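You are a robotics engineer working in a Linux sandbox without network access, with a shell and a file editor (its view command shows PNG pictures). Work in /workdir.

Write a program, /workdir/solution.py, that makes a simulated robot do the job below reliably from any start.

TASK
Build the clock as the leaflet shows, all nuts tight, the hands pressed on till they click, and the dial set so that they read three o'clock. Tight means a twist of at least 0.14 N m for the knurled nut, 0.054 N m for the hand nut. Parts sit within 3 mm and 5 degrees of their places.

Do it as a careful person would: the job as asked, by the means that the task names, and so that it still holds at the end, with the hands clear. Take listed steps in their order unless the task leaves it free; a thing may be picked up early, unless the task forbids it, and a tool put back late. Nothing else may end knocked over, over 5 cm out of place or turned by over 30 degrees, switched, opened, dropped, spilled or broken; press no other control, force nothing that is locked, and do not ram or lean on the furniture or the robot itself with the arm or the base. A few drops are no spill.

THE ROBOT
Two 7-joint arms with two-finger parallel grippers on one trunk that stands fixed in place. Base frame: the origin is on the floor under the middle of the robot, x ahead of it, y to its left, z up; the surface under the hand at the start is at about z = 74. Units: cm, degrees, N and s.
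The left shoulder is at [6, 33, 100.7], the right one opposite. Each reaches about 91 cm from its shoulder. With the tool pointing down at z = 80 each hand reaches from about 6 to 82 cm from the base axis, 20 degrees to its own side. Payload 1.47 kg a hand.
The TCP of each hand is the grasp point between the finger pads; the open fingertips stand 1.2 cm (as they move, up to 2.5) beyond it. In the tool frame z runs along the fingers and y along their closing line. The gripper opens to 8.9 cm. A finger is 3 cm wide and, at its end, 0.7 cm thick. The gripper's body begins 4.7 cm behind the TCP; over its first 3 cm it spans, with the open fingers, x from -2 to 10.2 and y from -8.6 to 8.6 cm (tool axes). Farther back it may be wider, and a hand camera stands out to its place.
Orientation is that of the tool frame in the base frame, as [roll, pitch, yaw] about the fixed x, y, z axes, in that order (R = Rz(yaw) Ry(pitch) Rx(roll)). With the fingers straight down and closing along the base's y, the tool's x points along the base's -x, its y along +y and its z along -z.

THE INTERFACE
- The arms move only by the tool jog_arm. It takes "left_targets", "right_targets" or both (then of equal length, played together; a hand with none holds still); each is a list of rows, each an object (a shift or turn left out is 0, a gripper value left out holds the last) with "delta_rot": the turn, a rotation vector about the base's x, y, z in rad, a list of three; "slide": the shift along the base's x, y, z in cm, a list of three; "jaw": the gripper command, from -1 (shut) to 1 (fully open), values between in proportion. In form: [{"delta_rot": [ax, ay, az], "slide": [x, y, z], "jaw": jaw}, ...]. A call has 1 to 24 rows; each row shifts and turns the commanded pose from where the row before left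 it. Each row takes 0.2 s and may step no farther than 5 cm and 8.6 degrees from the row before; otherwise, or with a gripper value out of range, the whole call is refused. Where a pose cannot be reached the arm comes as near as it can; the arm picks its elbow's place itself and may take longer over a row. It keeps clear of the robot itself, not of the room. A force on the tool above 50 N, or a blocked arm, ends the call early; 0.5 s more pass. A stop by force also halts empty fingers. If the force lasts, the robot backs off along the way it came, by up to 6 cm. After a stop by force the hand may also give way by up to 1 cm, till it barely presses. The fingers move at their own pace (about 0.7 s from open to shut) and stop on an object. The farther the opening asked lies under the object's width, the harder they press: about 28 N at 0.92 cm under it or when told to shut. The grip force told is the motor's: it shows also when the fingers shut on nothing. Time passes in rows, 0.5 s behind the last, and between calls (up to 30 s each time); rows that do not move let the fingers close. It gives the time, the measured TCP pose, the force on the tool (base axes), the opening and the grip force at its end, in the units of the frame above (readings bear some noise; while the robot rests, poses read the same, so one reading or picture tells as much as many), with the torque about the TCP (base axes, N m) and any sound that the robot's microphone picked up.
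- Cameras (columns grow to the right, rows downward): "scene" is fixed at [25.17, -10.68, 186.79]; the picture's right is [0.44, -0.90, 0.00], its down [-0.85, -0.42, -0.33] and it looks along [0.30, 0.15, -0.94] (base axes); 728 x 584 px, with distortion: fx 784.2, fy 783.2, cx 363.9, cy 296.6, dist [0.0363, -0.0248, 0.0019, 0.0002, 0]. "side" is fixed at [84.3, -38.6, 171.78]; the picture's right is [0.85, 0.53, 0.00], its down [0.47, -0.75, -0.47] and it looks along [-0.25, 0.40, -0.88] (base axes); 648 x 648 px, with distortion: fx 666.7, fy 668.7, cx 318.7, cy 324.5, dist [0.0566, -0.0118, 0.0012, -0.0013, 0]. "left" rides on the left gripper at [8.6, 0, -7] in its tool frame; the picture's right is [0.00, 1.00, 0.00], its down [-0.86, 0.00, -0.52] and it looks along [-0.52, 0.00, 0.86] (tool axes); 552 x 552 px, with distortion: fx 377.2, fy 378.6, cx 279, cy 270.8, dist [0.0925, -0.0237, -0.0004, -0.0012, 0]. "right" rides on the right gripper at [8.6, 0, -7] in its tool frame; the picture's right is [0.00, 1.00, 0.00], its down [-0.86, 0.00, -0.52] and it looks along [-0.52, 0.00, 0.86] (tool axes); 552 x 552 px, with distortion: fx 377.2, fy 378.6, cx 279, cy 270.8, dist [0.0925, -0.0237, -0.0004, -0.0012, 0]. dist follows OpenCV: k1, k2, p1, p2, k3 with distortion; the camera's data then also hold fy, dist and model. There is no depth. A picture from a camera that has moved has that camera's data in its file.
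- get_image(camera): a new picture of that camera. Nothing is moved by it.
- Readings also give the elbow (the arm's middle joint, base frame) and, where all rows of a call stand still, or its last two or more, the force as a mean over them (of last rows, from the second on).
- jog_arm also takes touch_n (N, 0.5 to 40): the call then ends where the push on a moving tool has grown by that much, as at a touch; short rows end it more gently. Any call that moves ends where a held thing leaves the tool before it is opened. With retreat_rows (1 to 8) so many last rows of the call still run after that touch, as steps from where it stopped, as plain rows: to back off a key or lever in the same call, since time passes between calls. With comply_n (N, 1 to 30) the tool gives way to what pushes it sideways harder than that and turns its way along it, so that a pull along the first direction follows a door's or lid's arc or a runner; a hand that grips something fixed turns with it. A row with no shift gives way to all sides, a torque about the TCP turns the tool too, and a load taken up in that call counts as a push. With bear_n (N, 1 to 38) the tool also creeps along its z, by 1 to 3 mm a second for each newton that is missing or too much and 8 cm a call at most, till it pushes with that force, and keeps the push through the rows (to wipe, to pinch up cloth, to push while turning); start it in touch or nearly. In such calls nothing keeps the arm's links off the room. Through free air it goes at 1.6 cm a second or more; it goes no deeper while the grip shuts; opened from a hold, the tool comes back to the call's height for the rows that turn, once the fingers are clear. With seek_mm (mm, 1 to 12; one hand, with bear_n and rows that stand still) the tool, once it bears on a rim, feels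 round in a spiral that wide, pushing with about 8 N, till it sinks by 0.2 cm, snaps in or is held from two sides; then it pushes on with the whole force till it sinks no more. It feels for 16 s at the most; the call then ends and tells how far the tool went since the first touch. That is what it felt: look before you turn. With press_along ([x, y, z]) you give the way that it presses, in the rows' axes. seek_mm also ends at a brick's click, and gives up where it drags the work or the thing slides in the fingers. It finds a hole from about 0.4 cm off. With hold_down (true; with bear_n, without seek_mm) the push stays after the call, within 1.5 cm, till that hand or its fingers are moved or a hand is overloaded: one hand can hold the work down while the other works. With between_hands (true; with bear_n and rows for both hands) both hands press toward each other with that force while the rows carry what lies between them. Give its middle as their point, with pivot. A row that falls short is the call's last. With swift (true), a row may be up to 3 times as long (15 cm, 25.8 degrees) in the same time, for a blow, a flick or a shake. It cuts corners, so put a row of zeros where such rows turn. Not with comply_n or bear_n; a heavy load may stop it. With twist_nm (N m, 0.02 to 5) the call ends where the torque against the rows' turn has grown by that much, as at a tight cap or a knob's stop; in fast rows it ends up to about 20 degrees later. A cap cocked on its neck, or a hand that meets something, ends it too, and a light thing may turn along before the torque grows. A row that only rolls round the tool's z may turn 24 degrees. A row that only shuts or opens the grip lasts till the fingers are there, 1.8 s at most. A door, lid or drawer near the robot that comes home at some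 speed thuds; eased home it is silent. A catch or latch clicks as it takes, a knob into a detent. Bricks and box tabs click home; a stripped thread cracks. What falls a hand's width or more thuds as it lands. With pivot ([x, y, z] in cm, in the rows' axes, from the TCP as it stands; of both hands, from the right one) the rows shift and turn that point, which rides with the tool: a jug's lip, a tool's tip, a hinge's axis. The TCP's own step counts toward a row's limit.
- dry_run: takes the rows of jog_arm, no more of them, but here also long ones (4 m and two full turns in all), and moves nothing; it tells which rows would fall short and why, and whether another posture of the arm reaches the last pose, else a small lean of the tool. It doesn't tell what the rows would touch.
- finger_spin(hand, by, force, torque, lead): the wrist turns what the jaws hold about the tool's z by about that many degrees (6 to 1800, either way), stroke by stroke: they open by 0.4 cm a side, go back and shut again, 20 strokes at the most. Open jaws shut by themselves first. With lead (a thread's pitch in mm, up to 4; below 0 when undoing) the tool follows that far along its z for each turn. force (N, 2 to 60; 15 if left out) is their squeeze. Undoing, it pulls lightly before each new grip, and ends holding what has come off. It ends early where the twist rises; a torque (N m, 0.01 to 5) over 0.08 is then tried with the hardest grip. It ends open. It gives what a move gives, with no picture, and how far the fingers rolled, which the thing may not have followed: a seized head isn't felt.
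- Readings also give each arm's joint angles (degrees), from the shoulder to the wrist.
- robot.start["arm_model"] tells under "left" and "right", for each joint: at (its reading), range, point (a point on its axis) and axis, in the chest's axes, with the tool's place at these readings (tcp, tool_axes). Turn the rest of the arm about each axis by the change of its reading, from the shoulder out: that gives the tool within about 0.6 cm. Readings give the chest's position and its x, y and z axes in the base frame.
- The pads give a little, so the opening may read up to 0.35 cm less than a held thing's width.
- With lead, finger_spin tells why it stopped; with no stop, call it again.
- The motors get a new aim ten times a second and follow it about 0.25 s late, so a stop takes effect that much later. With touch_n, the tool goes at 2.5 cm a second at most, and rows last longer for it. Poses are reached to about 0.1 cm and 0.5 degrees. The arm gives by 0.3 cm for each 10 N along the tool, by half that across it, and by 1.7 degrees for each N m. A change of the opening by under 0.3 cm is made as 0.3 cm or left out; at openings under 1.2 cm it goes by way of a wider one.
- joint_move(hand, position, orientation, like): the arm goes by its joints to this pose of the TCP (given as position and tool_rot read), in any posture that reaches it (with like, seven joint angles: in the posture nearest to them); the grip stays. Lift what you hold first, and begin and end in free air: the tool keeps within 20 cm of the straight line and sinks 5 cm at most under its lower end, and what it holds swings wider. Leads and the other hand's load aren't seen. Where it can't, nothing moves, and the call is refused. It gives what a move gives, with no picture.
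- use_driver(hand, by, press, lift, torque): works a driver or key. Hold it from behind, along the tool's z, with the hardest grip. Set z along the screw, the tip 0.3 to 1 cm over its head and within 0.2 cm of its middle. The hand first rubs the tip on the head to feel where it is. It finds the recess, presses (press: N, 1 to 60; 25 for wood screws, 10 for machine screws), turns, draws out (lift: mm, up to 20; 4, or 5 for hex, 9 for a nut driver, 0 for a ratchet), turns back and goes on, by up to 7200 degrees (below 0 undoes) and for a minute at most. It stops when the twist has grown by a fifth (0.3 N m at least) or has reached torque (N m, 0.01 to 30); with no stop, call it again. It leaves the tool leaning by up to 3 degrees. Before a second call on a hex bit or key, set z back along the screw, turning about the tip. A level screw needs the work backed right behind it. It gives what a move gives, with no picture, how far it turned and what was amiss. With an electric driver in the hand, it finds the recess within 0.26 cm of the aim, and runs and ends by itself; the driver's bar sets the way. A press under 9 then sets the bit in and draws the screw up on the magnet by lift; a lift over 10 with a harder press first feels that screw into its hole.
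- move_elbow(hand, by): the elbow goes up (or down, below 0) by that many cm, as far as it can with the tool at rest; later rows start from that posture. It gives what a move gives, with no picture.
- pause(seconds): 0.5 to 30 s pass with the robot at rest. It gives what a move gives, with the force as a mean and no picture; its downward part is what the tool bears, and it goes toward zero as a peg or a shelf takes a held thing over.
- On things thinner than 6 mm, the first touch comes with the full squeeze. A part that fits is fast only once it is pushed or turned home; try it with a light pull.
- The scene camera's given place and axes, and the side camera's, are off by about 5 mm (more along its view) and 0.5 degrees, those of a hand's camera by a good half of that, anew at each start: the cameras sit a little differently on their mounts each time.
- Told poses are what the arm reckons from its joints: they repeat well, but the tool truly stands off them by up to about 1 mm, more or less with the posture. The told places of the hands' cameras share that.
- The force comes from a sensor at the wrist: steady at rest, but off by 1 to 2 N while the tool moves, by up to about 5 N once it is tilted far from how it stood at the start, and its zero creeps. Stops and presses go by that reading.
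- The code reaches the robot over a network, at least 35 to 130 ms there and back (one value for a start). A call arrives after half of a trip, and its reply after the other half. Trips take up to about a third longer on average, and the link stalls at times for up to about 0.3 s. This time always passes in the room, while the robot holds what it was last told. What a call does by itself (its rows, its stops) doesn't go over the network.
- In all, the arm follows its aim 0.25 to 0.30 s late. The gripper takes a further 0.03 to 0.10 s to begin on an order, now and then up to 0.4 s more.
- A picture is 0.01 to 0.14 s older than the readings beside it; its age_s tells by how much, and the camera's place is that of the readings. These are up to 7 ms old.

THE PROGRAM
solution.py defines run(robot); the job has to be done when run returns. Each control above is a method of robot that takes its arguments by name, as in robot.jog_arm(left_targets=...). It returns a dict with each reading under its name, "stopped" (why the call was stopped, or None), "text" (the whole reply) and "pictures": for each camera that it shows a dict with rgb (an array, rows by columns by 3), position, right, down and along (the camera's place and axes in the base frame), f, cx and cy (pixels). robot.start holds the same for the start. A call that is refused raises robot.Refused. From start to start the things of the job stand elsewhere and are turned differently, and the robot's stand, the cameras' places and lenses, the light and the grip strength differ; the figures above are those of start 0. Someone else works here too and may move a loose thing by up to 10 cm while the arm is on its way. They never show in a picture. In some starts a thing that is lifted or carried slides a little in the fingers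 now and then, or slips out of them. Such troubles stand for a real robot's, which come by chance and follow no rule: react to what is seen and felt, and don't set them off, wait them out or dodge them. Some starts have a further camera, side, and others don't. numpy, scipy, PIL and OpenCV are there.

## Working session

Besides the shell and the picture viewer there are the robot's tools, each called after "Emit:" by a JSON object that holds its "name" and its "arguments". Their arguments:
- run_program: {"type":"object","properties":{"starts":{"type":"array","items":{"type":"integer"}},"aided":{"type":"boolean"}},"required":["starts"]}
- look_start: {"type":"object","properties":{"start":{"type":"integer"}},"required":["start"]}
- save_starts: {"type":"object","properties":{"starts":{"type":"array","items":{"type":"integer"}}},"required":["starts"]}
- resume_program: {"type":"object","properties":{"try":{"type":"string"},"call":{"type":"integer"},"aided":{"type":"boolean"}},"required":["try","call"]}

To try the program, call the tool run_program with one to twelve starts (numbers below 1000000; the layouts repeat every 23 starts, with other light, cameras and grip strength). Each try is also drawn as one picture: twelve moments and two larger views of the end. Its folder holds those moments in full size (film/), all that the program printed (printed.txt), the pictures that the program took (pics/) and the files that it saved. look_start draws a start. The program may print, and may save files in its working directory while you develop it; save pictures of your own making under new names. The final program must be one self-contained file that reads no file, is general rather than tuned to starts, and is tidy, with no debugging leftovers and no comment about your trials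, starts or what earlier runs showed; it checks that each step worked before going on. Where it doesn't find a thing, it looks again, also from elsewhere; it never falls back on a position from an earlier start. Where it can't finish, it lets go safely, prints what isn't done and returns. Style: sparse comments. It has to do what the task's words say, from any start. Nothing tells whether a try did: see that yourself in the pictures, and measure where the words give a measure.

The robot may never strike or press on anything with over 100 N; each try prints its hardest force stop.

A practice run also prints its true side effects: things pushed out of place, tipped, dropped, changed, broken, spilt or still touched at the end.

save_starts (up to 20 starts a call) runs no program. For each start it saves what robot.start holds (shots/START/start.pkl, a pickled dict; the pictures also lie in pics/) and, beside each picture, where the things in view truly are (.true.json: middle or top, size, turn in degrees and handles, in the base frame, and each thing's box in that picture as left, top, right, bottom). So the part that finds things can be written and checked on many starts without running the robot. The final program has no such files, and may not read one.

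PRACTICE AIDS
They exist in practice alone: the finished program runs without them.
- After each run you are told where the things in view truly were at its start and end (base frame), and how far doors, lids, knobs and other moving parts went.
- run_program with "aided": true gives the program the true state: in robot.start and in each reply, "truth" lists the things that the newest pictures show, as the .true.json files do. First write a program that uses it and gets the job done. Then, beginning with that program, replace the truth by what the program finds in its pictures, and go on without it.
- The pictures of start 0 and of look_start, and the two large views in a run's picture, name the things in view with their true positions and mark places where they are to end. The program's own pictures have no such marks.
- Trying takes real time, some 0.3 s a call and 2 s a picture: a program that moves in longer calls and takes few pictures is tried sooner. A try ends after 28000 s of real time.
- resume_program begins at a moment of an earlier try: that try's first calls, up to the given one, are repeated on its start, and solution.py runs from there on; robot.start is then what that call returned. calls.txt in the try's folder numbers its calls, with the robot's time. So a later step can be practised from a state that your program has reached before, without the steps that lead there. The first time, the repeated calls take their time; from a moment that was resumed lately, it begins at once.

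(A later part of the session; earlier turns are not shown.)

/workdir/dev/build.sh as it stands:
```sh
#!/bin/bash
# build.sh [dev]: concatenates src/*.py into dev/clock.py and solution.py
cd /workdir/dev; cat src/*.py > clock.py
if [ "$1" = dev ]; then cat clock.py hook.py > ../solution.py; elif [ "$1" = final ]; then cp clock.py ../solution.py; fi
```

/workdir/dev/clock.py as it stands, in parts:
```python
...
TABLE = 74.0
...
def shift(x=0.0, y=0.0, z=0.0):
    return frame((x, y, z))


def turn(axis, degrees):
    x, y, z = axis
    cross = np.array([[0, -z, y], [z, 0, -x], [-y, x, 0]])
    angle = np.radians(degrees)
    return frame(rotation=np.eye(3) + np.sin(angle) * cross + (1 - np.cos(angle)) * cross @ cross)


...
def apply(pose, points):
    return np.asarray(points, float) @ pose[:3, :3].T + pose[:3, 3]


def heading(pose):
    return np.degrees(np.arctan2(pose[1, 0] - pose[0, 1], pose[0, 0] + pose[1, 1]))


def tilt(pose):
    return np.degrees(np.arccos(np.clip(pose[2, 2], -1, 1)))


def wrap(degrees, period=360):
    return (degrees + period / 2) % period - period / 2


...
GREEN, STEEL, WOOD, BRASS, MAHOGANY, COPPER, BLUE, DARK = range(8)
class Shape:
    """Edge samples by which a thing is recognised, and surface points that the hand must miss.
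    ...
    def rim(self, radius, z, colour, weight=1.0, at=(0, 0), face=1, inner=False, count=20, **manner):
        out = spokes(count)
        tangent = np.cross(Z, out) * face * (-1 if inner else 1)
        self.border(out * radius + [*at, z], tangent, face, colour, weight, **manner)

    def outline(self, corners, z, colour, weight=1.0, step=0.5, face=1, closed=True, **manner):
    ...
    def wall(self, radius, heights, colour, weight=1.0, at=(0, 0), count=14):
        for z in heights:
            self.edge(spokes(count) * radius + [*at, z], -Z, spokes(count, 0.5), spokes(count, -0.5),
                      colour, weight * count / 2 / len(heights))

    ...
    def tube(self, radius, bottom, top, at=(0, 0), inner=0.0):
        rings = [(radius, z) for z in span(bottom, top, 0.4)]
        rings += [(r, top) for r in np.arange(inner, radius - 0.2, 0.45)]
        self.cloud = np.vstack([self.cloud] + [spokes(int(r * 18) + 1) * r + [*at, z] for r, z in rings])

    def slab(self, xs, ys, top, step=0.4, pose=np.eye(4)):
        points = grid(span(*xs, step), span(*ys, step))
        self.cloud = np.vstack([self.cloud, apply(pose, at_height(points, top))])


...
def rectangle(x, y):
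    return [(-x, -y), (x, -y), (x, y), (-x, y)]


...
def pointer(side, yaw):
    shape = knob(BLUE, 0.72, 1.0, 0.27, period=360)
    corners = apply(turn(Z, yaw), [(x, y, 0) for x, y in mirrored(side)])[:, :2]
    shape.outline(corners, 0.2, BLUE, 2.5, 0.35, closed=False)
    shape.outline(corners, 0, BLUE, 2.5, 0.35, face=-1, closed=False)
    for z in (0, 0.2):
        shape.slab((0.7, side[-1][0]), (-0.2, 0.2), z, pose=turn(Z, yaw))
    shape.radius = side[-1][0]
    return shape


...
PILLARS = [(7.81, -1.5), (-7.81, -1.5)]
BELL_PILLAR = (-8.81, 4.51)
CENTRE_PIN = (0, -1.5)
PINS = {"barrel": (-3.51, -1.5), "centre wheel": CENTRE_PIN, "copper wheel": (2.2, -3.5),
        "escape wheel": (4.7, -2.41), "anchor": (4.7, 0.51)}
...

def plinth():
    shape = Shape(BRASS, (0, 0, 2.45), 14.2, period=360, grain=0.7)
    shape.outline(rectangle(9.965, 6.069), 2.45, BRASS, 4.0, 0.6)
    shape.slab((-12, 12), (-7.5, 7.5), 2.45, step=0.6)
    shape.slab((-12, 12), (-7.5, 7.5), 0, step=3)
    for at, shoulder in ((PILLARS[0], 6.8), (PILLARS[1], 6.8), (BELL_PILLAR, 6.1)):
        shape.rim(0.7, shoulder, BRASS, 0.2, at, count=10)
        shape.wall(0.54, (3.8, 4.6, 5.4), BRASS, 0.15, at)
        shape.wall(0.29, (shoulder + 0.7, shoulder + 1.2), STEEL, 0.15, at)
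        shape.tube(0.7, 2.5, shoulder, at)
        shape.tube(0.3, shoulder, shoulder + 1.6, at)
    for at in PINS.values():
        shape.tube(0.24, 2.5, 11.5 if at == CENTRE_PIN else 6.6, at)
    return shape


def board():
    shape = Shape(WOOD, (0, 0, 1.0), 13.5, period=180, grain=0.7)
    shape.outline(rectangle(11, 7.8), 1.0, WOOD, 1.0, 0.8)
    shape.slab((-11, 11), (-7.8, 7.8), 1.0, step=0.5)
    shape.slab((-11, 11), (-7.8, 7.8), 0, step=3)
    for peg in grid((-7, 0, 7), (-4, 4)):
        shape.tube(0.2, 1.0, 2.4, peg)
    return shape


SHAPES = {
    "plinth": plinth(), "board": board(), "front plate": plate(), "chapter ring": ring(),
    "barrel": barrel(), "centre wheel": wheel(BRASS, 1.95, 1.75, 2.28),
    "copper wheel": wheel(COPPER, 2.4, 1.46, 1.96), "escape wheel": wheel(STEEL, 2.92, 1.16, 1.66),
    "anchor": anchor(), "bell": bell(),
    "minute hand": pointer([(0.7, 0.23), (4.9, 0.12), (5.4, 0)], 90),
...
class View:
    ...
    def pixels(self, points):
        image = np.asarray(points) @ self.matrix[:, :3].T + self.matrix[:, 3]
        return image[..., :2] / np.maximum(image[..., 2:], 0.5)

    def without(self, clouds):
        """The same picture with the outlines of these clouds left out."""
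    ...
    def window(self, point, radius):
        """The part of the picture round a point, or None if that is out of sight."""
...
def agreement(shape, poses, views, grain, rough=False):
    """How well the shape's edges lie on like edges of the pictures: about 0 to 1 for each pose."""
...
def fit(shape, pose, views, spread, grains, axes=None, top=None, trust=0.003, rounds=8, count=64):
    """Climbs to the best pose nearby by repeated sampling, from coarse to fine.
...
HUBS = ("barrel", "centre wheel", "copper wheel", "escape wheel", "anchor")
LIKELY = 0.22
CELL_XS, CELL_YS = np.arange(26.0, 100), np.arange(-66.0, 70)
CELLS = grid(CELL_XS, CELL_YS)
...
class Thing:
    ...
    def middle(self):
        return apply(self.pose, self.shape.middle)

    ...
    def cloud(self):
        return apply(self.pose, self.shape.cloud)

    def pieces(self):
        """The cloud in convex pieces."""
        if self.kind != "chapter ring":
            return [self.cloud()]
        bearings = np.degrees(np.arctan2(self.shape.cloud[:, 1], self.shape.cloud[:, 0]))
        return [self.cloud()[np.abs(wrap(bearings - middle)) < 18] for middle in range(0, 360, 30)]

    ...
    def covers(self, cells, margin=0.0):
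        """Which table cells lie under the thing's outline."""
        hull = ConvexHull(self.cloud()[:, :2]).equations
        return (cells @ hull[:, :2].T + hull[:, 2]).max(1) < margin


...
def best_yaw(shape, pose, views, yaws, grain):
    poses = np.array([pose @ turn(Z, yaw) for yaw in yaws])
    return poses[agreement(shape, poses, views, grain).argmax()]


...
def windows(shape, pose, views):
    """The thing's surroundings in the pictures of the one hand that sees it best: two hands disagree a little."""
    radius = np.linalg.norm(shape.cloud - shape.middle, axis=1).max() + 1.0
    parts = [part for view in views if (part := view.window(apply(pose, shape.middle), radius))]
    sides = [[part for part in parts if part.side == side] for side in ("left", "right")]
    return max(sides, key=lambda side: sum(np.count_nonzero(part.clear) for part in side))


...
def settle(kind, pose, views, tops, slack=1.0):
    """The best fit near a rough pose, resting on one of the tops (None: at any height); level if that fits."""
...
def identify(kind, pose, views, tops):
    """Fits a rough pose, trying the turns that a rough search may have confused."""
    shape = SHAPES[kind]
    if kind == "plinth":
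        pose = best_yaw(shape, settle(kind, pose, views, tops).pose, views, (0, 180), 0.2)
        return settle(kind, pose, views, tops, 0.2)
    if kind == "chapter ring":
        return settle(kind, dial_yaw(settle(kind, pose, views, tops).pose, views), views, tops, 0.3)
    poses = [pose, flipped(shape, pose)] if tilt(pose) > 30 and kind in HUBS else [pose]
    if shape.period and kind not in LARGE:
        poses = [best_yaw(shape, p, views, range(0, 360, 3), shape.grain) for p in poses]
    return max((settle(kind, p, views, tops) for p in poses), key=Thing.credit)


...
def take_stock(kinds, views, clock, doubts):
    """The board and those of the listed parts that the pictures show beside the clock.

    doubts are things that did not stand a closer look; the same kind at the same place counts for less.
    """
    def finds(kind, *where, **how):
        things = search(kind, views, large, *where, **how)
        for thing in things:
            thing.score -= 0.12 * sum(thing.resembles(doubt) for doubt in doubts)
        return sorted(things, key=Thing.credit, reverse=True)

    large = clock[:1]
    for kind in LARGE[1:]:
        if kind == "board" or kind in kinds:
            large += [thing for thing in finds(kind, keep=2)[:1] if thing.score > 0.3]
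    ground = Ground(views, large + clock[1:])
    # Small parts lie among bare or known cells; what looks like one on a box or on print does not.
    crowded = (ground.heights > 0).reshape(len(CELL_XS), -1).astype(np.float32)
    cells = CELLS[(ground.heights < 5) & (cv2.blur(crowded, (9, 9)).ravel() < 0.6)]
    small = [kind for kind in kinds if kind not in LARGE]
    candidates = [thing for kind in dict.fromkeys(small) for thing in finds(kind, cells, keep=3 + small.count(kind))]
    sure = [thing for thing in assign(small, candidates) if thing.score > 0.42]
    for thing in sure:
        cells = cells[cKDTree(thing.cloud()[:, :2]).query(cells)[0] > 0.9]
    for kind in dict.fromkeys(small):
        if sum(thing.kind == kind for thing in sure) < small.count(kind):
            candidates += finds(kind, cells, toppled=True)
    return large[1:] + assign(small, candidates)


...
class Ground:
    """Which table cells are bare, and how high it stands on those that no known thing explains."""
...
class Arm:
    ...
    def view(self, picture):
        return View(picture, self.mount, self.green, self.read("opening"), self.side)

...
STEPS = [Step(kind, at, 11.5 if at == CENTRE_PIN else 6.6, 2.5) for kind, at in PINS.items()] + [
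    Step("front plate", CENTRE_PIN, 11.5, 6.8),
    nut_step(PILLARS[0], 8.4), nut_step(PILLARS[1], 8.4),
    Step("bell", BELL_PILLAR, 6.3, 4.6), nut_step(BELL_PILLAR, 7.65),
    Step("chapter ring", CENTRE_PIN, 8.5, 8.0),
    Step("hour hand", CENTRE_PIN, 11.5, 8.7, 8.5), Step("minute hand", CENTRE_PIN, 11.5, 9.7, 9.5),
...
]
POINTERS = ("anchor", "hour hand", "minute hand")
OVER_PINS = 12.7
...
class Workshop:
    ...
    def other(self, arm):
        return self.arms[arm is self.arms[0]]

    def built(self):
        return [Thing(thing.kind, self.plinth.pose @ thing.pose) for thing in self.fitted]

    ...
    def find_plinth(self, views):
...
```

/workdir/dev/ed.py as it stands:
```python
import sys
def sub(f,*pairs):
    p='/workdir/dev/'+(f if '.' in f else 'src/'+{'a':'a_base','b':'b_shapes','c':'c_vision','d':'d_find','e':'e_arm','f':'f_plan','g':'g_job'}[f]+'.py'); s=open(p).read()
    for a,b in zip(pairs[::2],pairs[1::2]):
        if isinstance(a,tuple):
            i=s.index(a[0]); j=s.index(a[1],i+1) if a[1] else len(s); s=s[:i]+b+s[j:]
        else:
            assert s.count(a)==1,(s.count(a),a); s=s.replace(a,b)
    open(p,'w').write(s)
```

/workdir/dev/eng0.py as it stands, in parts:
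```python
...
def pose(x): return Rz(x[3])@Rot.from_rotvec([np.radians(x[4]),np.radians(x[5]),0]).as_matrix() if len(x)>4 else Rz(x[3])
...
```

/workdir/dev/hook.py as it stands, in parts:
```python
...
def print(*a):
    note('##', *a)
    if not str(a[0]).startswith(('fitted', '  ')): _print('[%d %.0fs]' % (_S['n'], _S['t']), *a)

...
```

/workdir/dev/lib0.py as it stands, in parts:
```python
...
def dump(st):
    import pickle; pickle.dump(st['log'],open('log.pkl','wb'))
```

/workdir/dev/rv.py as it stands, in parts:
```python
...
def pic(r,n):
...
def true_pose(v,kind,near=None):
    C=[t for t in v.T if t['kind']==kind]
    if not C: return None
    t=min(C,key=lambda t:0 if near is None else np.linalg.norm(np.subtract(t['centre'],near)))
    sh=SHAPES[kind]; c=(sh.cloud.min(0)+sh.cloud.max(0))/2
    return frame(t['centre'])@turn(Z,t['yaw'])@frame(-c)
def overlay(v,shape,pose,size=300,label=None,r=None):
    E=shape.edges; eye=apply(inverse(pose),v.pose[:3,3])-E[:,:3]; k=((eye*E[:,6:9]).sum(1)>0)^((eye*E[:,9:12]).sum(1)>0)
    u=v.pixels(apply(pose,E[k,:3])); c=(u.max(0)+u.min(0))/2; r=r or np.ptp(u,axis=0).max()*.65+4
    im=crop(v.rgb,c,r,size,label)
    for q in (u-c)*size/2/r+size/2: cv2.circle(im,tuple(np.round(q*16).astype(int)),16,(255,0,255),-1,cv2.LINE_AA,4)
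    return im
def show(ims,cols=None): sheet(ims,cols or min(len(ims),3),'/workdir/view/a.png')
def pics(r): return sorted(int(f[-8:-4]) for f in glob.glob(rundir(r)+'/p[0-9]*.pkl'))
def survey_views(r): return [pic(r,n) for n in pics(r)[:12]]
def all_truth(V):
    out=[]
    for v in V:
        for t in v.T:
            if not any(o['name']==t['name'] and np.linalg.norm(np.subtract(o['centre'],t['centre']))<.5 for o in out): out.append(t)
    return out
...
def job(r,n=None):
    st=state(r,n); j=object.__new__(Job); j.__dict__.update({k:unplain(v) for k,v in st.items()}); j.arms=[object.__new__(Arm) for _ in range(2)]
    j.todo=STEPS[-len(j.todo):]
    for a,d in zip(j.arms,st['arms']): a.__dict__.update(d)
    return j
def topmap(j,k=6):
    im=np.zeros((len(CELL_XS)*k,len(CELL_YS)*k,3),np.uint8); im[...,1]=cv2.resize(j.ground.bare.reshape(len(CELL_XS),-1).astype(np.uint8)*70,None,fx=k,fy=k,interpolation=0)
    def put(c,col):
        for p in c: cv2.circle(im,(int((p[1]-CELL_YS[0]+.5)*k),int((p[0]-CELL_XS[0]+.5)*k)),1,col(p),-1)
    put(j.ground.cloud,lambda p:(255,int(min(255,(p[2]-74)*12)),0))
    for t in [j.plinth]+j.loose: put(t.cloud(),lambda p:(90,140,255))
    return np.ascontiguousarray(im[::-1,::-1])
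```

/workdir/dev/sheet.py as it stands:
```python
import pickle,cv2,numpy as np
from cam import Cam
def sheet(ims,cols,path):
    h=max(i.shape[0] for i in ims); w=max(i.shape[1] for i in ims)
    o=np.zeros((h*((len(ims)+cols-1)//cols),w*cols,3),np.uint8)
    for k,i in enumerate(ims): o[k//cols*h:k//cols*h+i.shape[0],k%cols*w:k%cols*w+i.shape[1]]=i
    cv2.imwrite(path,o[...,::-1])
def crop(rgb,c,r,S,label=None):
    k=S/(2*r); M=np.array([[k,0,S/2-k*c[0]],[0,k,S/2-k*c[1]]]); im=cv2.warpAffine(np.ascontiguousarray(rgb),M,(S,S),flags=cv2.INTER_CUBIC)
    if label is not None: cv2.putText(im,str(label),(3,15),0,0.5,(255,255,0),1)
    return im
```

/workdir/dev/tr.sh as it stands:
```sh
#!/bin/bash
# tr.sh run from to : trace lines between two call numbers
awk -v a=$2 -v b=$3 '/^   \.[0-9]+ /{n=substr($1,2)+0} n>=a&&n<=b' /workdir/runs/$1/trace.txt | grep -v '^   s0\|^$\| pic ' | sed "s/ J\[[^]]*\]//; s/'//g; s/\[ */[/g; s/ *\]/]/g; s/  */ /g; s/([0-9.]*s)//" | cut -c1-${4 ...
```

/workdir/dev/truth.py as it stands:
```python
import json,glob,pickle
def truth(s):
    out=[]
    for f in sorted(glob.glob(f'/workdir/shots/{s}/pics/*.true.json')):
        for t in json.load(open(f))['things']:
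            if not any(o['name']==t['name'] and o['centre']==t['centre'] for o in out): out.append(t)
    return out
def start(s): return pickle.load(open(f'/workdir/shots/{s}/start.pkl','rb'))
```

View /workdir/runs/016_start49/film.png

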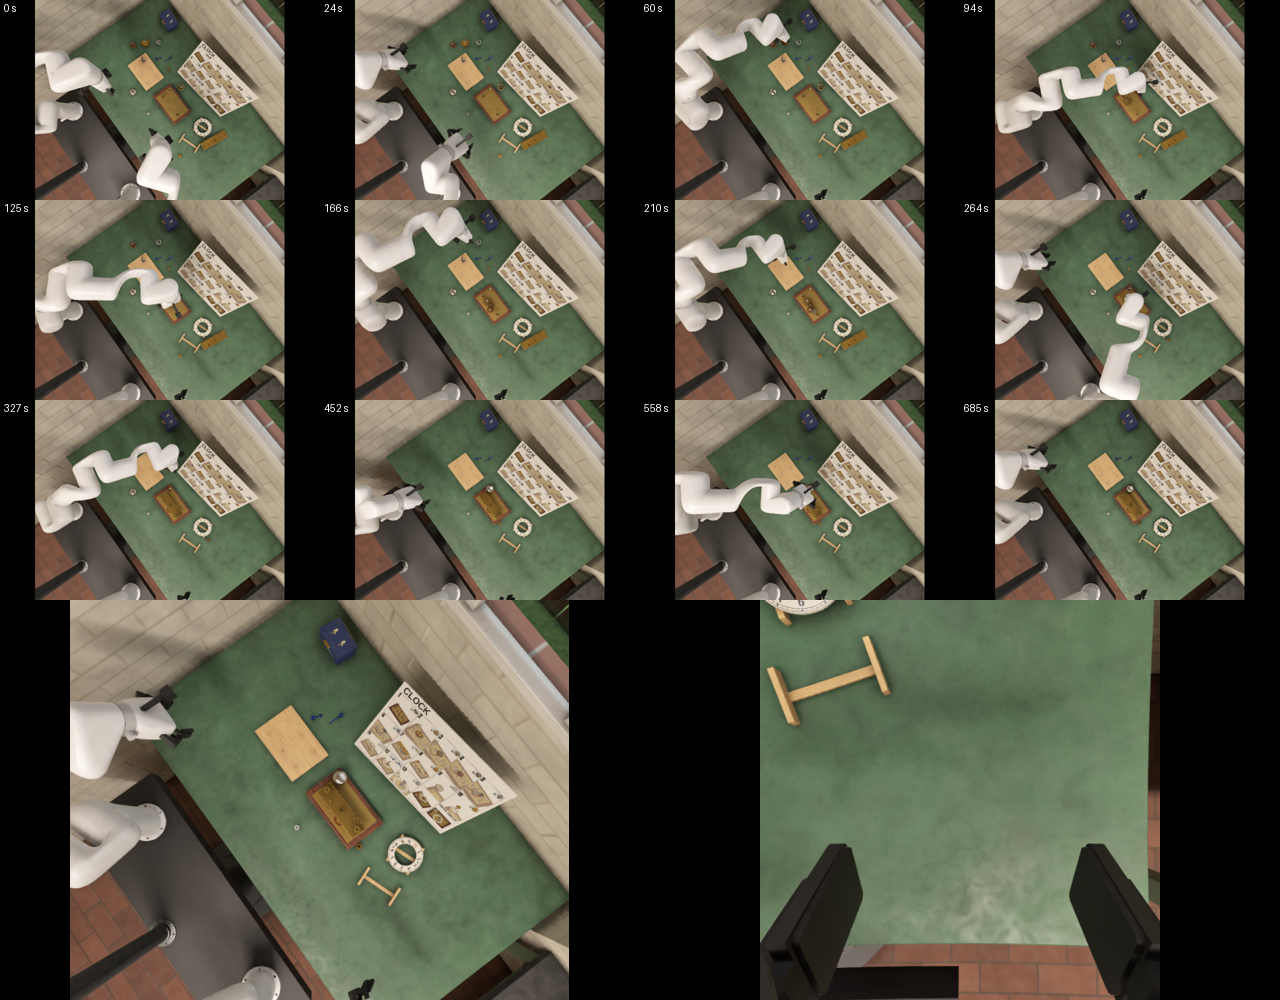

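```bash
cd /workdir/dev; grep -B1 "slipped out" ../runs/01[456]*/trace.txt | grep -v "^--\|setback" | sed 's/.*runs.//; s/trace.txt- *//; s/J\[[^]]*\]//; s/the held thing.*//' | cut -c1-150; grep  "slipped out" ../runs/01[456]*/trace.txt | sed 's/.*runs.//; s/trace.txt.*: the//'; ./tr.sh 016_start47 412 680 170 | grep -v "joint\|^ \.[0-9]* [0-9]*s jog_a [lr][0-9]* p" | head -60; grep "minute hand at" ../runs/016_start47/trace.txt | grep "^   s" | cut -c1-120
```

```text
015_start48/.309 487s jog_a r6  p[ 64.12 -27.04  80.43] F[ 0.4 -0.3  0.7] w0.00  STOP stopped in row 5 (right hand): 
015_start52/.94 164s jog_a l18  p[56.06 15.09 86.51] F[ 0.4 -0.2 -0.3] w0.00  STOP stopped in row 10 (left hand): 
016_start47/.110 181s jog_a l11  p[67.76  5.96 89.7 ] F[-0.1 -0.1  0.1] w0.00  STOP stopped in row 6 (left hand): 
016_start47/.453 688s jog_a l18  p[48.95 29.62 79.92] F[ 0.  -0.3 -0.2] w0.00  STOP stopped in row 6 (left hand): 
016_start49/.286 442s jog_a r22  p[ 56.53 -13.61  86.21] F[-0.4  0.  -1.1] w0.00  STOP stopped in row 11 (right hand): 
016_start59/.39 78s jog_a l13  p[39.24 19.8  82.69] F[ 0.   0.4 -0.2] w0.00  STOP stopped in row 7 (left hand): 
016_start60/.56 92s jog_a l6  p[35.85 -2.63 82.38] F[ 0.  -0.1 -0.3] w0.00  STOP stopped in row 6 (left hand): 
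015_start48/ chapter ring slipped out of the fingers
015_start52/ copper wheel slipped out of the fingers
016_start47/ escape wheel slipped out of the fingers
016_start47/ minute hand slipped out of the fingers
016_start49/ knurled nut slipped out of the fingers
016_start59/ barrel slipped out of the fingers
016_start60/ barrel slipped out of the fingers
inspect: s0.68 dz 0.05 yaw -1.4 hour hand at [61.23 3.44 82.58] y-92 t0 | err [0.08 -0.11 0.08] y-0.7 true tilt 0 foot 82.5
## fitted the hour hand
=== minute hand (call 412, 634s, cpu 42)
plan_pick: None
## setback: the minute hand cannot be grasped where it lies
survey: 
=== minute hand (call 442, 668s, cpu 48)
plan_pick: cost 0.8 left direct True w1.4 pitch 0 lean 0
track: True s0.76 minute hand at [44.15 40.14 74.] y-114 t0 | err [-0.02 -0.04 0.] y0.6 true tilt 0 foot 74.0
track: True s0.76 minute hand at [44.16 40.15 74.] y-114 t0 | err [-0.01 -0.03 0.] y0.5 true tilt 0 foot 74.0
 .449 684s jog_a l9 {touch_n: 7} p[44.11 40.15 76.83] F[0.3 -0.2 0.] w2.88 
gauge: s0.79 inhand [0.03 -0.01 2.82] lean 0.0 minute hand at [44.22 40.17 74.04] y-115 t0 | err [0.04 -0.02 0.04] y0.2 true tilt 0 foot 74.0
## setback: the minute hand slipped out of the fingers
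survey: 
=== minute hand (call 483, 726s, cpu 53)
plan_pick: cost 11.1 left direct False w1.4 pitch 50 lean 50
## setback: the minute hand is not where it was seen
survey: 
=== minute hand (call 516, 772s, cpu 58)
plan_pick: cost 1.3 left direct True w1.4 pitch 0 lean 15
## setback: the minute hand is not where it was seen
survey: 
=== minute hand (call 549, 817s, cpu 68)
plan_pick: None
## setback: the minute hand cannot be grasped where it lies
survey: 
=== minute hand (call 575, 854s, cpu 73)
plan_pick: cost 10.7 left direct False w1.4 pitch 50 lean 44
## setback: the minute hand is not where it was seen
survey: 
=== minute hand (call 608, 898s, cpu 82)
plan_pick: None
## setback: the minute hand cannot be grasped where it lies
survey: 
=== minute hand (call 634, 936s, cpu 87)
plan_pick: cost 1.1 left direct True w1.4 pitch 0 lean 10
track: True s0.41 minute hand at [48.03 34.86 74.43] y-114 t13 | err [-0.36 -0.22 0.35] y-89.5 true tilt 90 foot 73.4
track: True s0.39 minute hand at [48. 34.84 74.37] y-113 t16 | err [-0.38 -0.2 0.32] y-89.3 true tilt 90 foot 73.4
 .641 951s jog_a l9 {touch_n: 7} p[48.45 35.46 77.08] F[-0.1 -0.2 0.1] w2.91 
## setback: the fingers missed the minute hand
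survey: 
=== minute hand (call 672, 988s, cpu 92)
plan_pick: cost 10.8 left direct False w1.4 pitch 40 lean 37
## setback: the minute hand is not where it was seen
## not done: minute hand, hand nut
   s0.40 minute hand at [91.8  54.92 74.  ] y174 t0 | err [45.24 13.39  0.  ] y-71.1 true tilt 0 foot 74.0
   s0.42 minute hand at [91.75 54.87 74.  ] y174 t0 | err [45.2  13.34  0.  ] y-70.7 true tilt 0 foot 74.0
   s0.76 minute hand at [44.14 40.16 74.  ] y-115 t0 | err [-0.04 -0.04  0.  ] y-0.1 true tilt 0 foot 74.0
   s0.65 minute hand at [90.91 49.7  74.  ] y173 t0 | err [40.02 13.18  0.1 ] y-162.8 true tilt 90 foot 73.4
   s0.49 minute hand at [48.3  34.79 74.69] y-114 t15 | err [-0.09 -0.31  0.49] y-89.9 true tilt 90 foot 73.4
   s0.45 minute hand at [48.72 35.64 74.77] y-9 t93 | err [-2.65  1.09  2.61] y15.1 true tilt 90 foot 73.4
   s0.58 minute hand at [90.26 44.84 74.13] y1 t11 | err [39.7  12.88  0.58] y25.2 true tilt 90 foot 73.4
   s0.38 minute hand at [53.   32.78 74.07] y68 t5 | err [ 0.27 -0.56  0.37] y91.6 true tilt 90 foot 73.4
   s0.42 minute hand at [48.09 34.93 74.66] y-114 t10 | err [-0.32 -0.21  0.48] y-90.2 true tilt 90 foot 73.4
   s0.46 minute hand at [90.3  44.85 74.12] y1 t9 | err [39.73 12.9   0.56] y24.6 true tilt 90 foot 73.4
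```

```bash
cd /workdir/dev; python - <<'E'
from rv import *
r='016_start47'
ims=[]
for n in pics(r):
    if 455<n<645:
        v=pic(r,n)
        for t in v.T:
            if t['kind']=='minute hand':
                d=np.linalg.norm(v.pose[:3,3]-t['centre'])
                if len(ims)<3 or n>634:
                    print(n,t,round(d)); c=v.pixels(np.array(t['centre'])); ims.append(crop(v.rgb,c,5*377/d,330,str(n)))
n=[n for n in pics(r) if 455<n<483]
for k in n[:6]:
    v=pic(r,k); c=v.pixels(np.array([90.91,49.7,74.]))
    if 0<c[0]<552 and 0<c[1]<552 and len(ims)<6: ims.append(overlay(v,SHAPES['minute hand'],shift(90.91,49.7,74)@turn(Z,173),330,str(k),70))
show(ims)
E
```

```text
459 {'name': 'minute hand', 'centre': [50.6, 34.2, 74.4], 'size': [1.4, 6.2, 1.0], 'yaw': -24.0, 'tilt': 90, 'foot_top_z': [73.4, 75.5], 'kind': 'minute hand'} 38
461 {'name': 'minute hand', 'centre': [50.6, 34.2, 74.4], 'size': [1.4, 6.2, 1.0], 'yaw': -24.0, 'tilt': 90, 'foot_top_z': [73.4, 75.5], 'kind': 'minute hand'} 40
467 {'name': 'minute hand', 'centre': [50.6, 34.2, 74.4], 'size': [1.4, 6.2, 1.0], 'yaw': -24.0, 'tilt': 90, 'foot_top_z': [73.4, 75.5], 'kind': 'minute hand'} 41
637 {'name': 'minute hand', 'centre': [50.6, 34.2, 74.4], 'size': [1.4, 6.2, 1.0], 'yaw': -24.0, 'tilt': 90, 'foot_top_z': [73.4, 75.5], 'kind': 'minute hand'} 22
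639 {'name': 'minute hand', 'centre': [50.6, 34.2, 74.4], 'size': [1.4, 6.2, 1.0], 'yaw': -24.0, 'tilt': 90, 'foot_top_z': [73.4, 75.5], 'kind': 'minute hand'} 16
```

View /workdir/view/a.png

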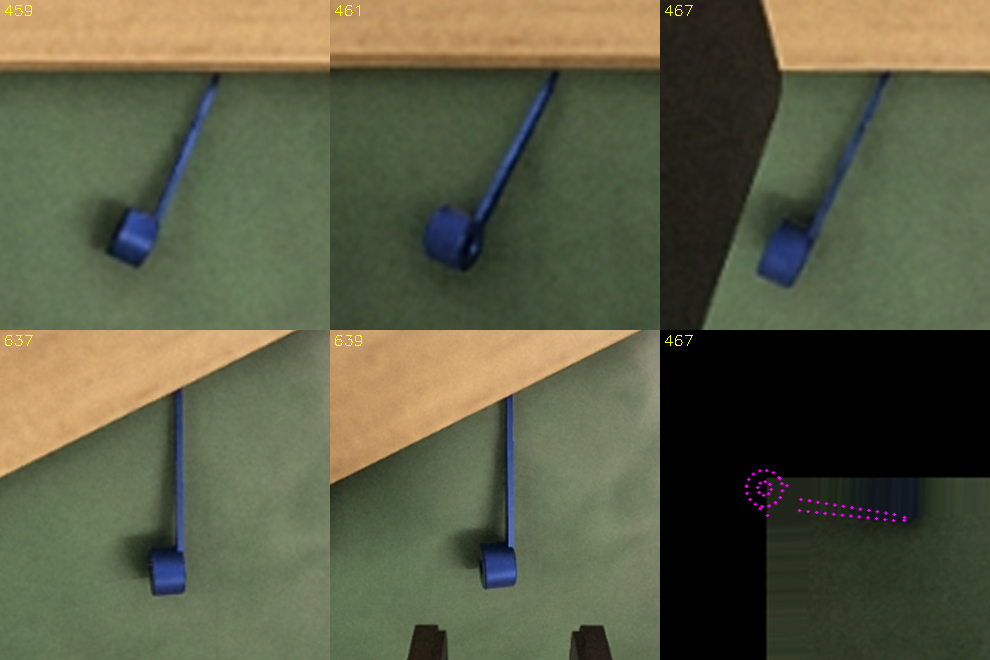

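```bash
cd /workdir/dev; grep "anchor at\|^plan_pick" ../runs/016_start60/trace.txt | tail -22 | cut -c1-140; python - <<'E'
from rv import *
r='016_start60'
ims=[]
for n in pics(r):
    v=pic(r,n)
    for t in v.T:
        if t['kind']=='anchor' and n<260:
            d=np.linalg.norm(v.pose[:3,3]-t['centre'])
            if d<38: 
                print(n,round(d),end='; '); c=v.pixels(np.array(t['centre'])); ims.append(crop(v.rgb,c,(7 if len(ims)%2 else 16)*377/d,400,str(n)))
show(ims[:2]+ims[-1:])
E
```

```text
plan_pick(0.3s): cost 8.5 left direct False w1.2 pitch 20 lean 20
plan_pick(0.3s): cost 1.9 left direct True w1.2 pitch 10 lean 10
   s0.47 anchor at [76.23 33.39 74.66] y-163 t87 | err [ 0.22 -0.1   0.11] y1.0 true tilt 86 foot 73.8
plan_pick(0.3s): cost 2.1 left direct True w1.2 pitch 10 lean 10
plan_pick(0.2s): cost 1.0 left direct True w1.2 pitch 0 lean 0
plan_pick(0.3s): cost 2.5 left direct True w1.2 pitch 0 lean 0
plan_pick(0.2s): cost 2.7 right direct True w1.2 pitch 0 lean 0
plan_pick(0.4s): None
   s0.33 anchor at [76.28 33.34 74.61] y-166 t83 | err [ 0.24 -0.11  0.2 ] y-2.0 true tilt 86 foot 73.8
plan_pick(0.4s): None
   s0.36 anchor at [87.43 55.52 74.  ] y-7 t0 | err [10.77 23.57  1.  ] y156.5 true tilt 86 foot 73.8
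plan_pick(0.2s): cost 11.2 left direct False w1.2 pitch 50 lean 50
   s0.38 anchor at [83.35 53.48 75.21] y52 t68 | err [ 8.79 21.49  0.55] y-144.2 true tilt 86 foot 73.8
plan_pick(0.5s): cost 29.1 left direct False w1.2 pitch -90 lean 22
   s0.28 anchor at [83.11 50.86 74.98] y68 t68 | err [ 8.59 18.98  0.26] y-128.4 true tilt 86 foot 73.8
plan_pick(0.5s): cost 28.8 left direct False w1.2 pitch -90 lean 22
   s0.34 anchor at [90.57 55.28 74.43] y43 t44 | err [13.27 22.4   0.82] y-153.2 true tilt 86 foot 73.8
plan_pick(0.4s): None
   s0.26 anchor at [84.62 57.1  75.26] y162 t88 | err [ 9.79 24.43  0.44] y-34.0 true tilt 86 foot 73.8
plan_pick(0.3s): None
   s0.37 anchor at [87.46 55.49 74.  ] y-7 t0 | err [10.8  23.55  1.  ] y156.8 true tilt 86 foot 73.8
plan_pick(0.3s): cost 11.2 left direct False w1.2 pitch 50 lean 50
12 35; 14 37; 31 26; 33 21; 37 18; 70 35; 72 37; 113 30; 115 25; 119 23; 132 38; 167 37; 195 35; 197 37; 221 37; 223 38; 240 34; 254 35; 256 37; 
```

View /workdir/view/a.png

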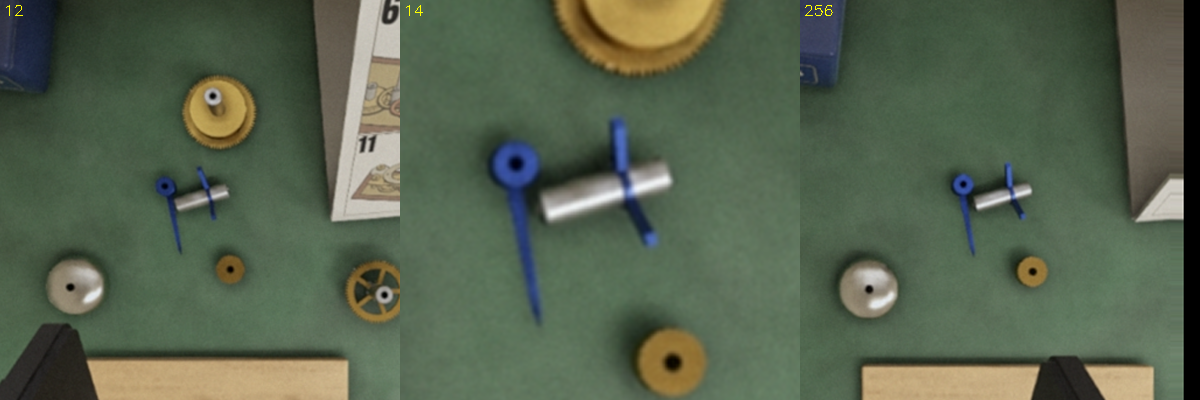

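```bash
cd /workdir/dev; cat > t10.py <<'E'
from rv import *
import clock
def posts(pins):
    s=Shape(BRASS,(0,0,2.45),14.2,360,.7); E=SHAPES['plinth'].edges; s.edges=E[E[:,2]>2.6].copy(); s.cloud=SHAPES['plinth'].cloud
    if pins:
        for at in PINS.values(): s.wall(.24,(3.5,4.5,5.5),STEEL,.1,at)
    return s
for r in sys.argv[1:]:
    V=survey_views(r); P=[p for v in V if (p:=true_pose(v,'plinth')) is not None]
    P=P[0]; P[2,3]=74; P=settle('plinth',P,V,[TABLE],.3).pose; o=r
    o+=' old %.2f %.2f |'%tuple(agreement(SHAPES['plinth'],np.array([P,P@turn(Z,180)]),V,.2))
    W=windows(SHAPES['plinth'],P,V)
    for s in (posts(0),posts(1)):
        for g in (.2,.1):
            o+=' %.2f %.2f |'%tuple(fit(s,Q,W,(.1,.1,.1,0,0,.4),(g,),rounds=4)[1] for Q in (P,P@turn(Z,180)))
    print(o)
E
OMP_NUM_THREADS=1 python t10.py 014_start46 014_start50 015_start48 015_start51 015_start52 015_start58 016_start47 016_start49 016_start53 016_start57 016_start59 016_start60; grep "s0.* plinth" ../runs/016_start53/trace.txt | head -20 | cut -c1-130 | grep "^   s"
```

```text
014_start46 old 0.62 0.57 | 0.24 0.06 | 0.30 0.05 | 0.23 0.05 | 0.29 0.04 |
014_start50 old 0.61 0.58 | 0.19 0.04 | 0.26 0.03 | 0.24 0.04 | 0.29 0.03 |
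015_start48 old 0.64 0.59 | 0.26 0.01 | 0.30 0.02 | 0.26 0.02 | 0.29 0.02 |
015_start51 old 0.61 0.60 | 0.19 0.06 | 0.29 0.04 | 0.20 0.06 | 0.29 0.04 |
015_start52 old 0.73 0.71 | 0.19 0.00 | 0.30 0.01 | 0.21 -0.00 | 0.29 -0.01 |
015_start58 old 0.57 0.52 | 0.24 0.00 | 0.33 0.01 | 0.24 0.00 | 0.32 0.01 |
016_start47 old 0.67 0.65 | 0.22 0.01 | 0.28 0.02 | 0.24 0.02 | 0.29 0.01 |
016_start49 old 0.55 0.53 | 0.29 0.06 | 0.31 0.04 | 0.27 0.05 | 0.30 0.03 |
016_start53 old 0.73 0.75 | 0.20 0.06 | 0.28 0.04 | 0.20 0.05 | 0.27 0.02 |
016_start57 old 0.55 0.52 | 0.16 -0.00 | 0.25 0.00 | 0.17 -0.00 | 0.25 -0.00 |
016_start59 old 0.65 0.64 | 0.24 0.02 | 0.28 0.02 | 0.24 0.02 | 0.27 0.02 |
016_start60 old 0.50 0.47 | 0.28 0.01 | 0.29 0.01 | 0.28 0.01 | 0.29 0.01 |
   s0.69 plinth at [ 65.17 -11.21  73.94] y117 t0 | err [ 0.07 -0.11 -0.01] y179.8 true tilt 0 foot 74.0
   s0.68 plinth at [ 65.15 -11.21  73.9 ] y117 t0 | err [ 0.05 -0.11 -0.05] y179.6 true tilt 0 foot 74.0
   s0.67 plinth at [ 65.18 -11.27  73.94] y-63 t0 | err [ 0.08 -0.17 -0.01] y-0.3 true tilt 0 foot 74.0
   s0.75 plinth at [ 65.12 -11.2   73.91] y-63 t0 | err [ 0.02 -0.1  -0.04] y-0.4 true tilt 0 foot 74.0
```

```bash
cd /workdir/dev; cp -r src old/src_016; python - <<'E'
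from ed import sub
sub('b',
"""    shape.outline(corners, 0.2, BLUE, 2.5, 0.35, closed=False)
    shape.outline(corners, 0, BLUE, 2.5, 0.35, face=-1, closed=False)
    for z in (0, 0.2):
""","""    for z, face in ((0.2, 1), (0, -1)):
        shape.outline(corners, z, BLUE, 2.5, 0.35, face=face, closed=False, sideways=True)
""",
("def plinth():","def board():"),
'''def posts():
    """What stands on the plinth; its outline alone does not tell one end from the other."""
    shape = Shape(BRASS, (0, 0, 2.45), 14.2, period=360, grain=0.7)
    for at, shoulder in ((PILLARS[0], 6.8), (PILLARS[1], 6.8), (BELL_PILLAR, 6.1)):
        shape.rim(0.7, shoulder, BRASS, 0.2, at, count=10)
        shape.wall(0.54, (3.8, 4.6, 5.4), BRASS, 0.15, at)
        shape.wall(0.29, (shoulder + 0.7, shoulder + 1.2), STEEL, 0.15, at)
        shape.tube(0.7, 2.5, shoulder, at)
        shape.tube(0.3, shoulder, shoulder + 1.6, at)
    for at in PINS.values():
        shape.tube(0.24, 2.5, 11.5 if at == CENTRE_PIN else 6.6, at)
    return shape


def plinth():
    shape = posts()
    shape.outline(rectangle(9.965, 6.069), 2.45, BRASS, 4.0, 0.6)
    shape.slab((-12, 12), (-7.5, 7.5), 2.45, step=0.6)
    shape.slab((-12, 12), (-7.5, 7.5), 0, step=3)
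    return shape


''')
sub('d',
"""        pose = best_yaw(shape, settle(kind, pose, views, tops).pose, views, (0, 180), 0.2)
        return settle(kind, pose, views, tops, 0.2)
""","""        pose = settle(kind, settle(kind, pose, views, tops).pose, views, tops, 0.2).pose
        ends = [fit(posts(), pose @ turn(Z, yaw), windows(shape, pose, views), (0.1, 0.1, 0.1, 0, 0, 0.4), (0.2, 0.1))
                for yaw in (0, 180)]
        return settle(kind, max(ends, key=lambda end: end[1])[0], views, tops, 0.2)
""",
"""        if self.kind != "chapter ring":
""","""        if self.kind == "plinth":
            return [self.cloud()[self.shape.cloud[:, 2] < 2.5]]
        if self.kind != "chapter ring":
""",
("    ground = Ground(views, large + clock[1:])","    small = [kind"),
'''    # Small parts lie on the board or among bare cells; what looks like one on a box, on print or on the clock does not.
    ground = Ground(views, large + clock[1:])
    level = ground.bare | np.any([thing.covers(CELLS) for thing in large], 0)
    cells = CELLS[(ground.heights < 5) & (cv2.blur(level.reshape(len(CELL_XS), -1) * 1.0, (9, 9)).ravel() > 0.4)]
    views = [view.without(piece for thing in clock for piece in thing.pieces()) for view in views]
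''',
"if thing.score > 0.42]","if thing.score > (0.55 if thing.kind in HANDS else 0.42)]",
'LIKELY = 0.22','HANDS = ("hour hand", "minute hand")\nLIKELY = 0.22')
sub('g','POINTERS = ("anchor", "hour hand", "minute hand")','POINTERS = ("anchor", *HANDS)')
E
./build.sh; cat > ts.py <<'E'
# inventory on surveys of runs: ts.py RUN[:firstpic] ...
from rv import *
def stock(r,n0=0):
    N=[n for n in pics(r) if n>=n0][:12]; V=[pic(r,n) for n in N]; T=all_truth(V); t0=time.time()
    J=job(r,n0)
    if not n0: J.fitted=[]; J.todo=STEPS
    J.find_plinth(V); C=[J.plinth]+J.built(); F=take_stock([s.kind for s in J.todo],V,C,[]); t1=time.time(); out=[]
    J.loose=F; J.ground=Ground(V,C+F); F=F+C[:1]; used=[]
    for t in T:
        k=t['kind']
        if k not in SHAPES or (t['centre'][2]>78 and k!='plinth'): continue
        sh=SHAPES[k]; c=(sh.cloud.min(0)+sh.cloud.max(0))/2
        G=sorted([f for f in F if f.kind==k],key=lambda f:np.linalg.norm(apply(f.pose,c)-t['centre']))
        if not G or np.linalg.norm(apply(G[0].pose,c)-t['centre'])>4: out.append(k+' MISSING'); continue
        f=G[0]; used.append(f); e=np.linalg.norm(apply(f.pose,c)-t['centre']); y=wrap(heading(f.pose)-t['yaw'],sh.period) if sh.period else 0
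        if e>.45 or abs(y)>3 or abs(tilt(f.pose)-t['tilt'])>3 or f.score<.45 or t['tilt']>20: out.append('%s s%.2f e%.1f y%.0f t%.0f/%s'%(k[:8],f.score,e,y,tilt(f.pose),t['tilt']))
    out+=['FALSE %s s%.2f %s'%(f.kind,f.score,f.middle.round()) for f in F if f not in used]
    print(r,n0,'%.0fs'%(t1-t0),'; '.join(out),flush=True); return J,V
if __name__=='__main__':
  for a in sys.argv[1:]:
    r,_,n=a.partition(':'); J,V=stock(r,int(n or 0))
    if not n: pickle.dump(([(f.kind,f.pose,f.score) for f in [J.plinth]+J.loose],J.ground),open('stock/%d.pkl'%(int(r.split('start')[1])%23+46),'wb'))
E
export OMP_NUM_THREADS=1; (python ts.py 014_start46 014_start50 015_start48 015_start51 015_start52 015_start58 016_start47:455 016_start49:290 016_start49:370 > o1.txt 2>&1 & python ts.py 016_start47 016_start49 016_start53 016_start57 016_start59 016_start60 016_start47:488 016_start60:183 > o2.txt 2>&1; wait); cat o1.txt o2.txt
```

```text
014_start46 0 12s 
014_start50 0 11s board s0.43 e0.2 y0 t0/0
015_start48 0 11s 
015_start51 0 13s 
015_start52 0 11s 
015_start58 0 12s 
016_start47 455 6s minute hand MISSING; FALSE minute hand s0.65 [91. 50. 74.]
016_start49 290 7s plinth s0.43 e0.3 y-0 t0/0; minute hand MISSING; FALSE knurled nut s0.54 [ 58. -16.  75.]; FALSE minute hand s0.66 [90. 42. 75.]
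016_start49 370 8s plinth s0.43 e0.2 y-0 t0/0; minute hand MISSING; hand nut s0.79 e0.4 y0 t9/0; FALSE knurled nut s0.55 [ 58. -16.  75.]; FALSE minute hand s0.68 [90. 41. 75.]
016_start47 0 17s minute hand MISSING; FALSE minute hand s0.40 [92. 55. 74.]
016_start49 0 11s FALSE knurled nut s0.38 [79.  8. 75.]
016_start53 0 12s 
016_start57 0 40s copper w s0.36 e0.2 y0 t63/64; escape w s0.41 e0.2 y0 t0/0
016_start59 0 48s copper w s0.39 e0.3 y0 t60/59; escape w s0.40 e0.3 y0 t0/0; anchor s0.46 e0.3 y-1 t64/68; minute h s0.63 e0.3 y0 t4/0; knurled  s0.51 e0.2 y0 t9/13
016_start60 0 16s anchor s0.46 e0.3 y-2 t83/86
016_start47 488 10s minute h s0.55 e0.1 y-84 t90/90
016_start60 183 15s anchor s0.45 e0.3 y-2 t83/86
```

```bash
cd /workdir/dev; OMP_NUM_THREADS=1 python - <<'E'
from ts import *
ims=[]
for r,n in (('016_start49',290),('016_start47',455)):
    J,V=stock(r,n)
    for f in J.loose:
        if (f.kind=='minute hand' and f.middle[0]>85) or (f.kind=='knurled nut'):
            W=windows(f.shape,f.pose,V); print(f.kind,len(W),[round(float(agreement(f.shape,f.pose[None],[w],.1)[0]),2) for w in W])
            for v in [v for v in V if v.side==W[0].side and v.window(f.middle,3)][:2]: ims.append(overlay(v,f.shape,f.pose,300,f.kind,60))
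ims.append(cv2.resize(topmap(J,4),(300,300)))
show(ims,4)
E
```

```text
016_start49 290 7s plinth s0.43 e0.3 y-0 t0/0; minute hand MISSING; FALSE knurled nut s0.54 [ 58. -16.  75.]; FALSE minute hand s0.66 [90. 42. 75.]
knurled nut 4 [0.43, 0.34, 0.67, 0.42]
minute hand 2 [0.0, 0.66]
016_start47 455 5s minute hand MISSING; FALSE minute hand s0.65 [91. 50. 74.]
minute hand 2 [0.0, 0.65]
```

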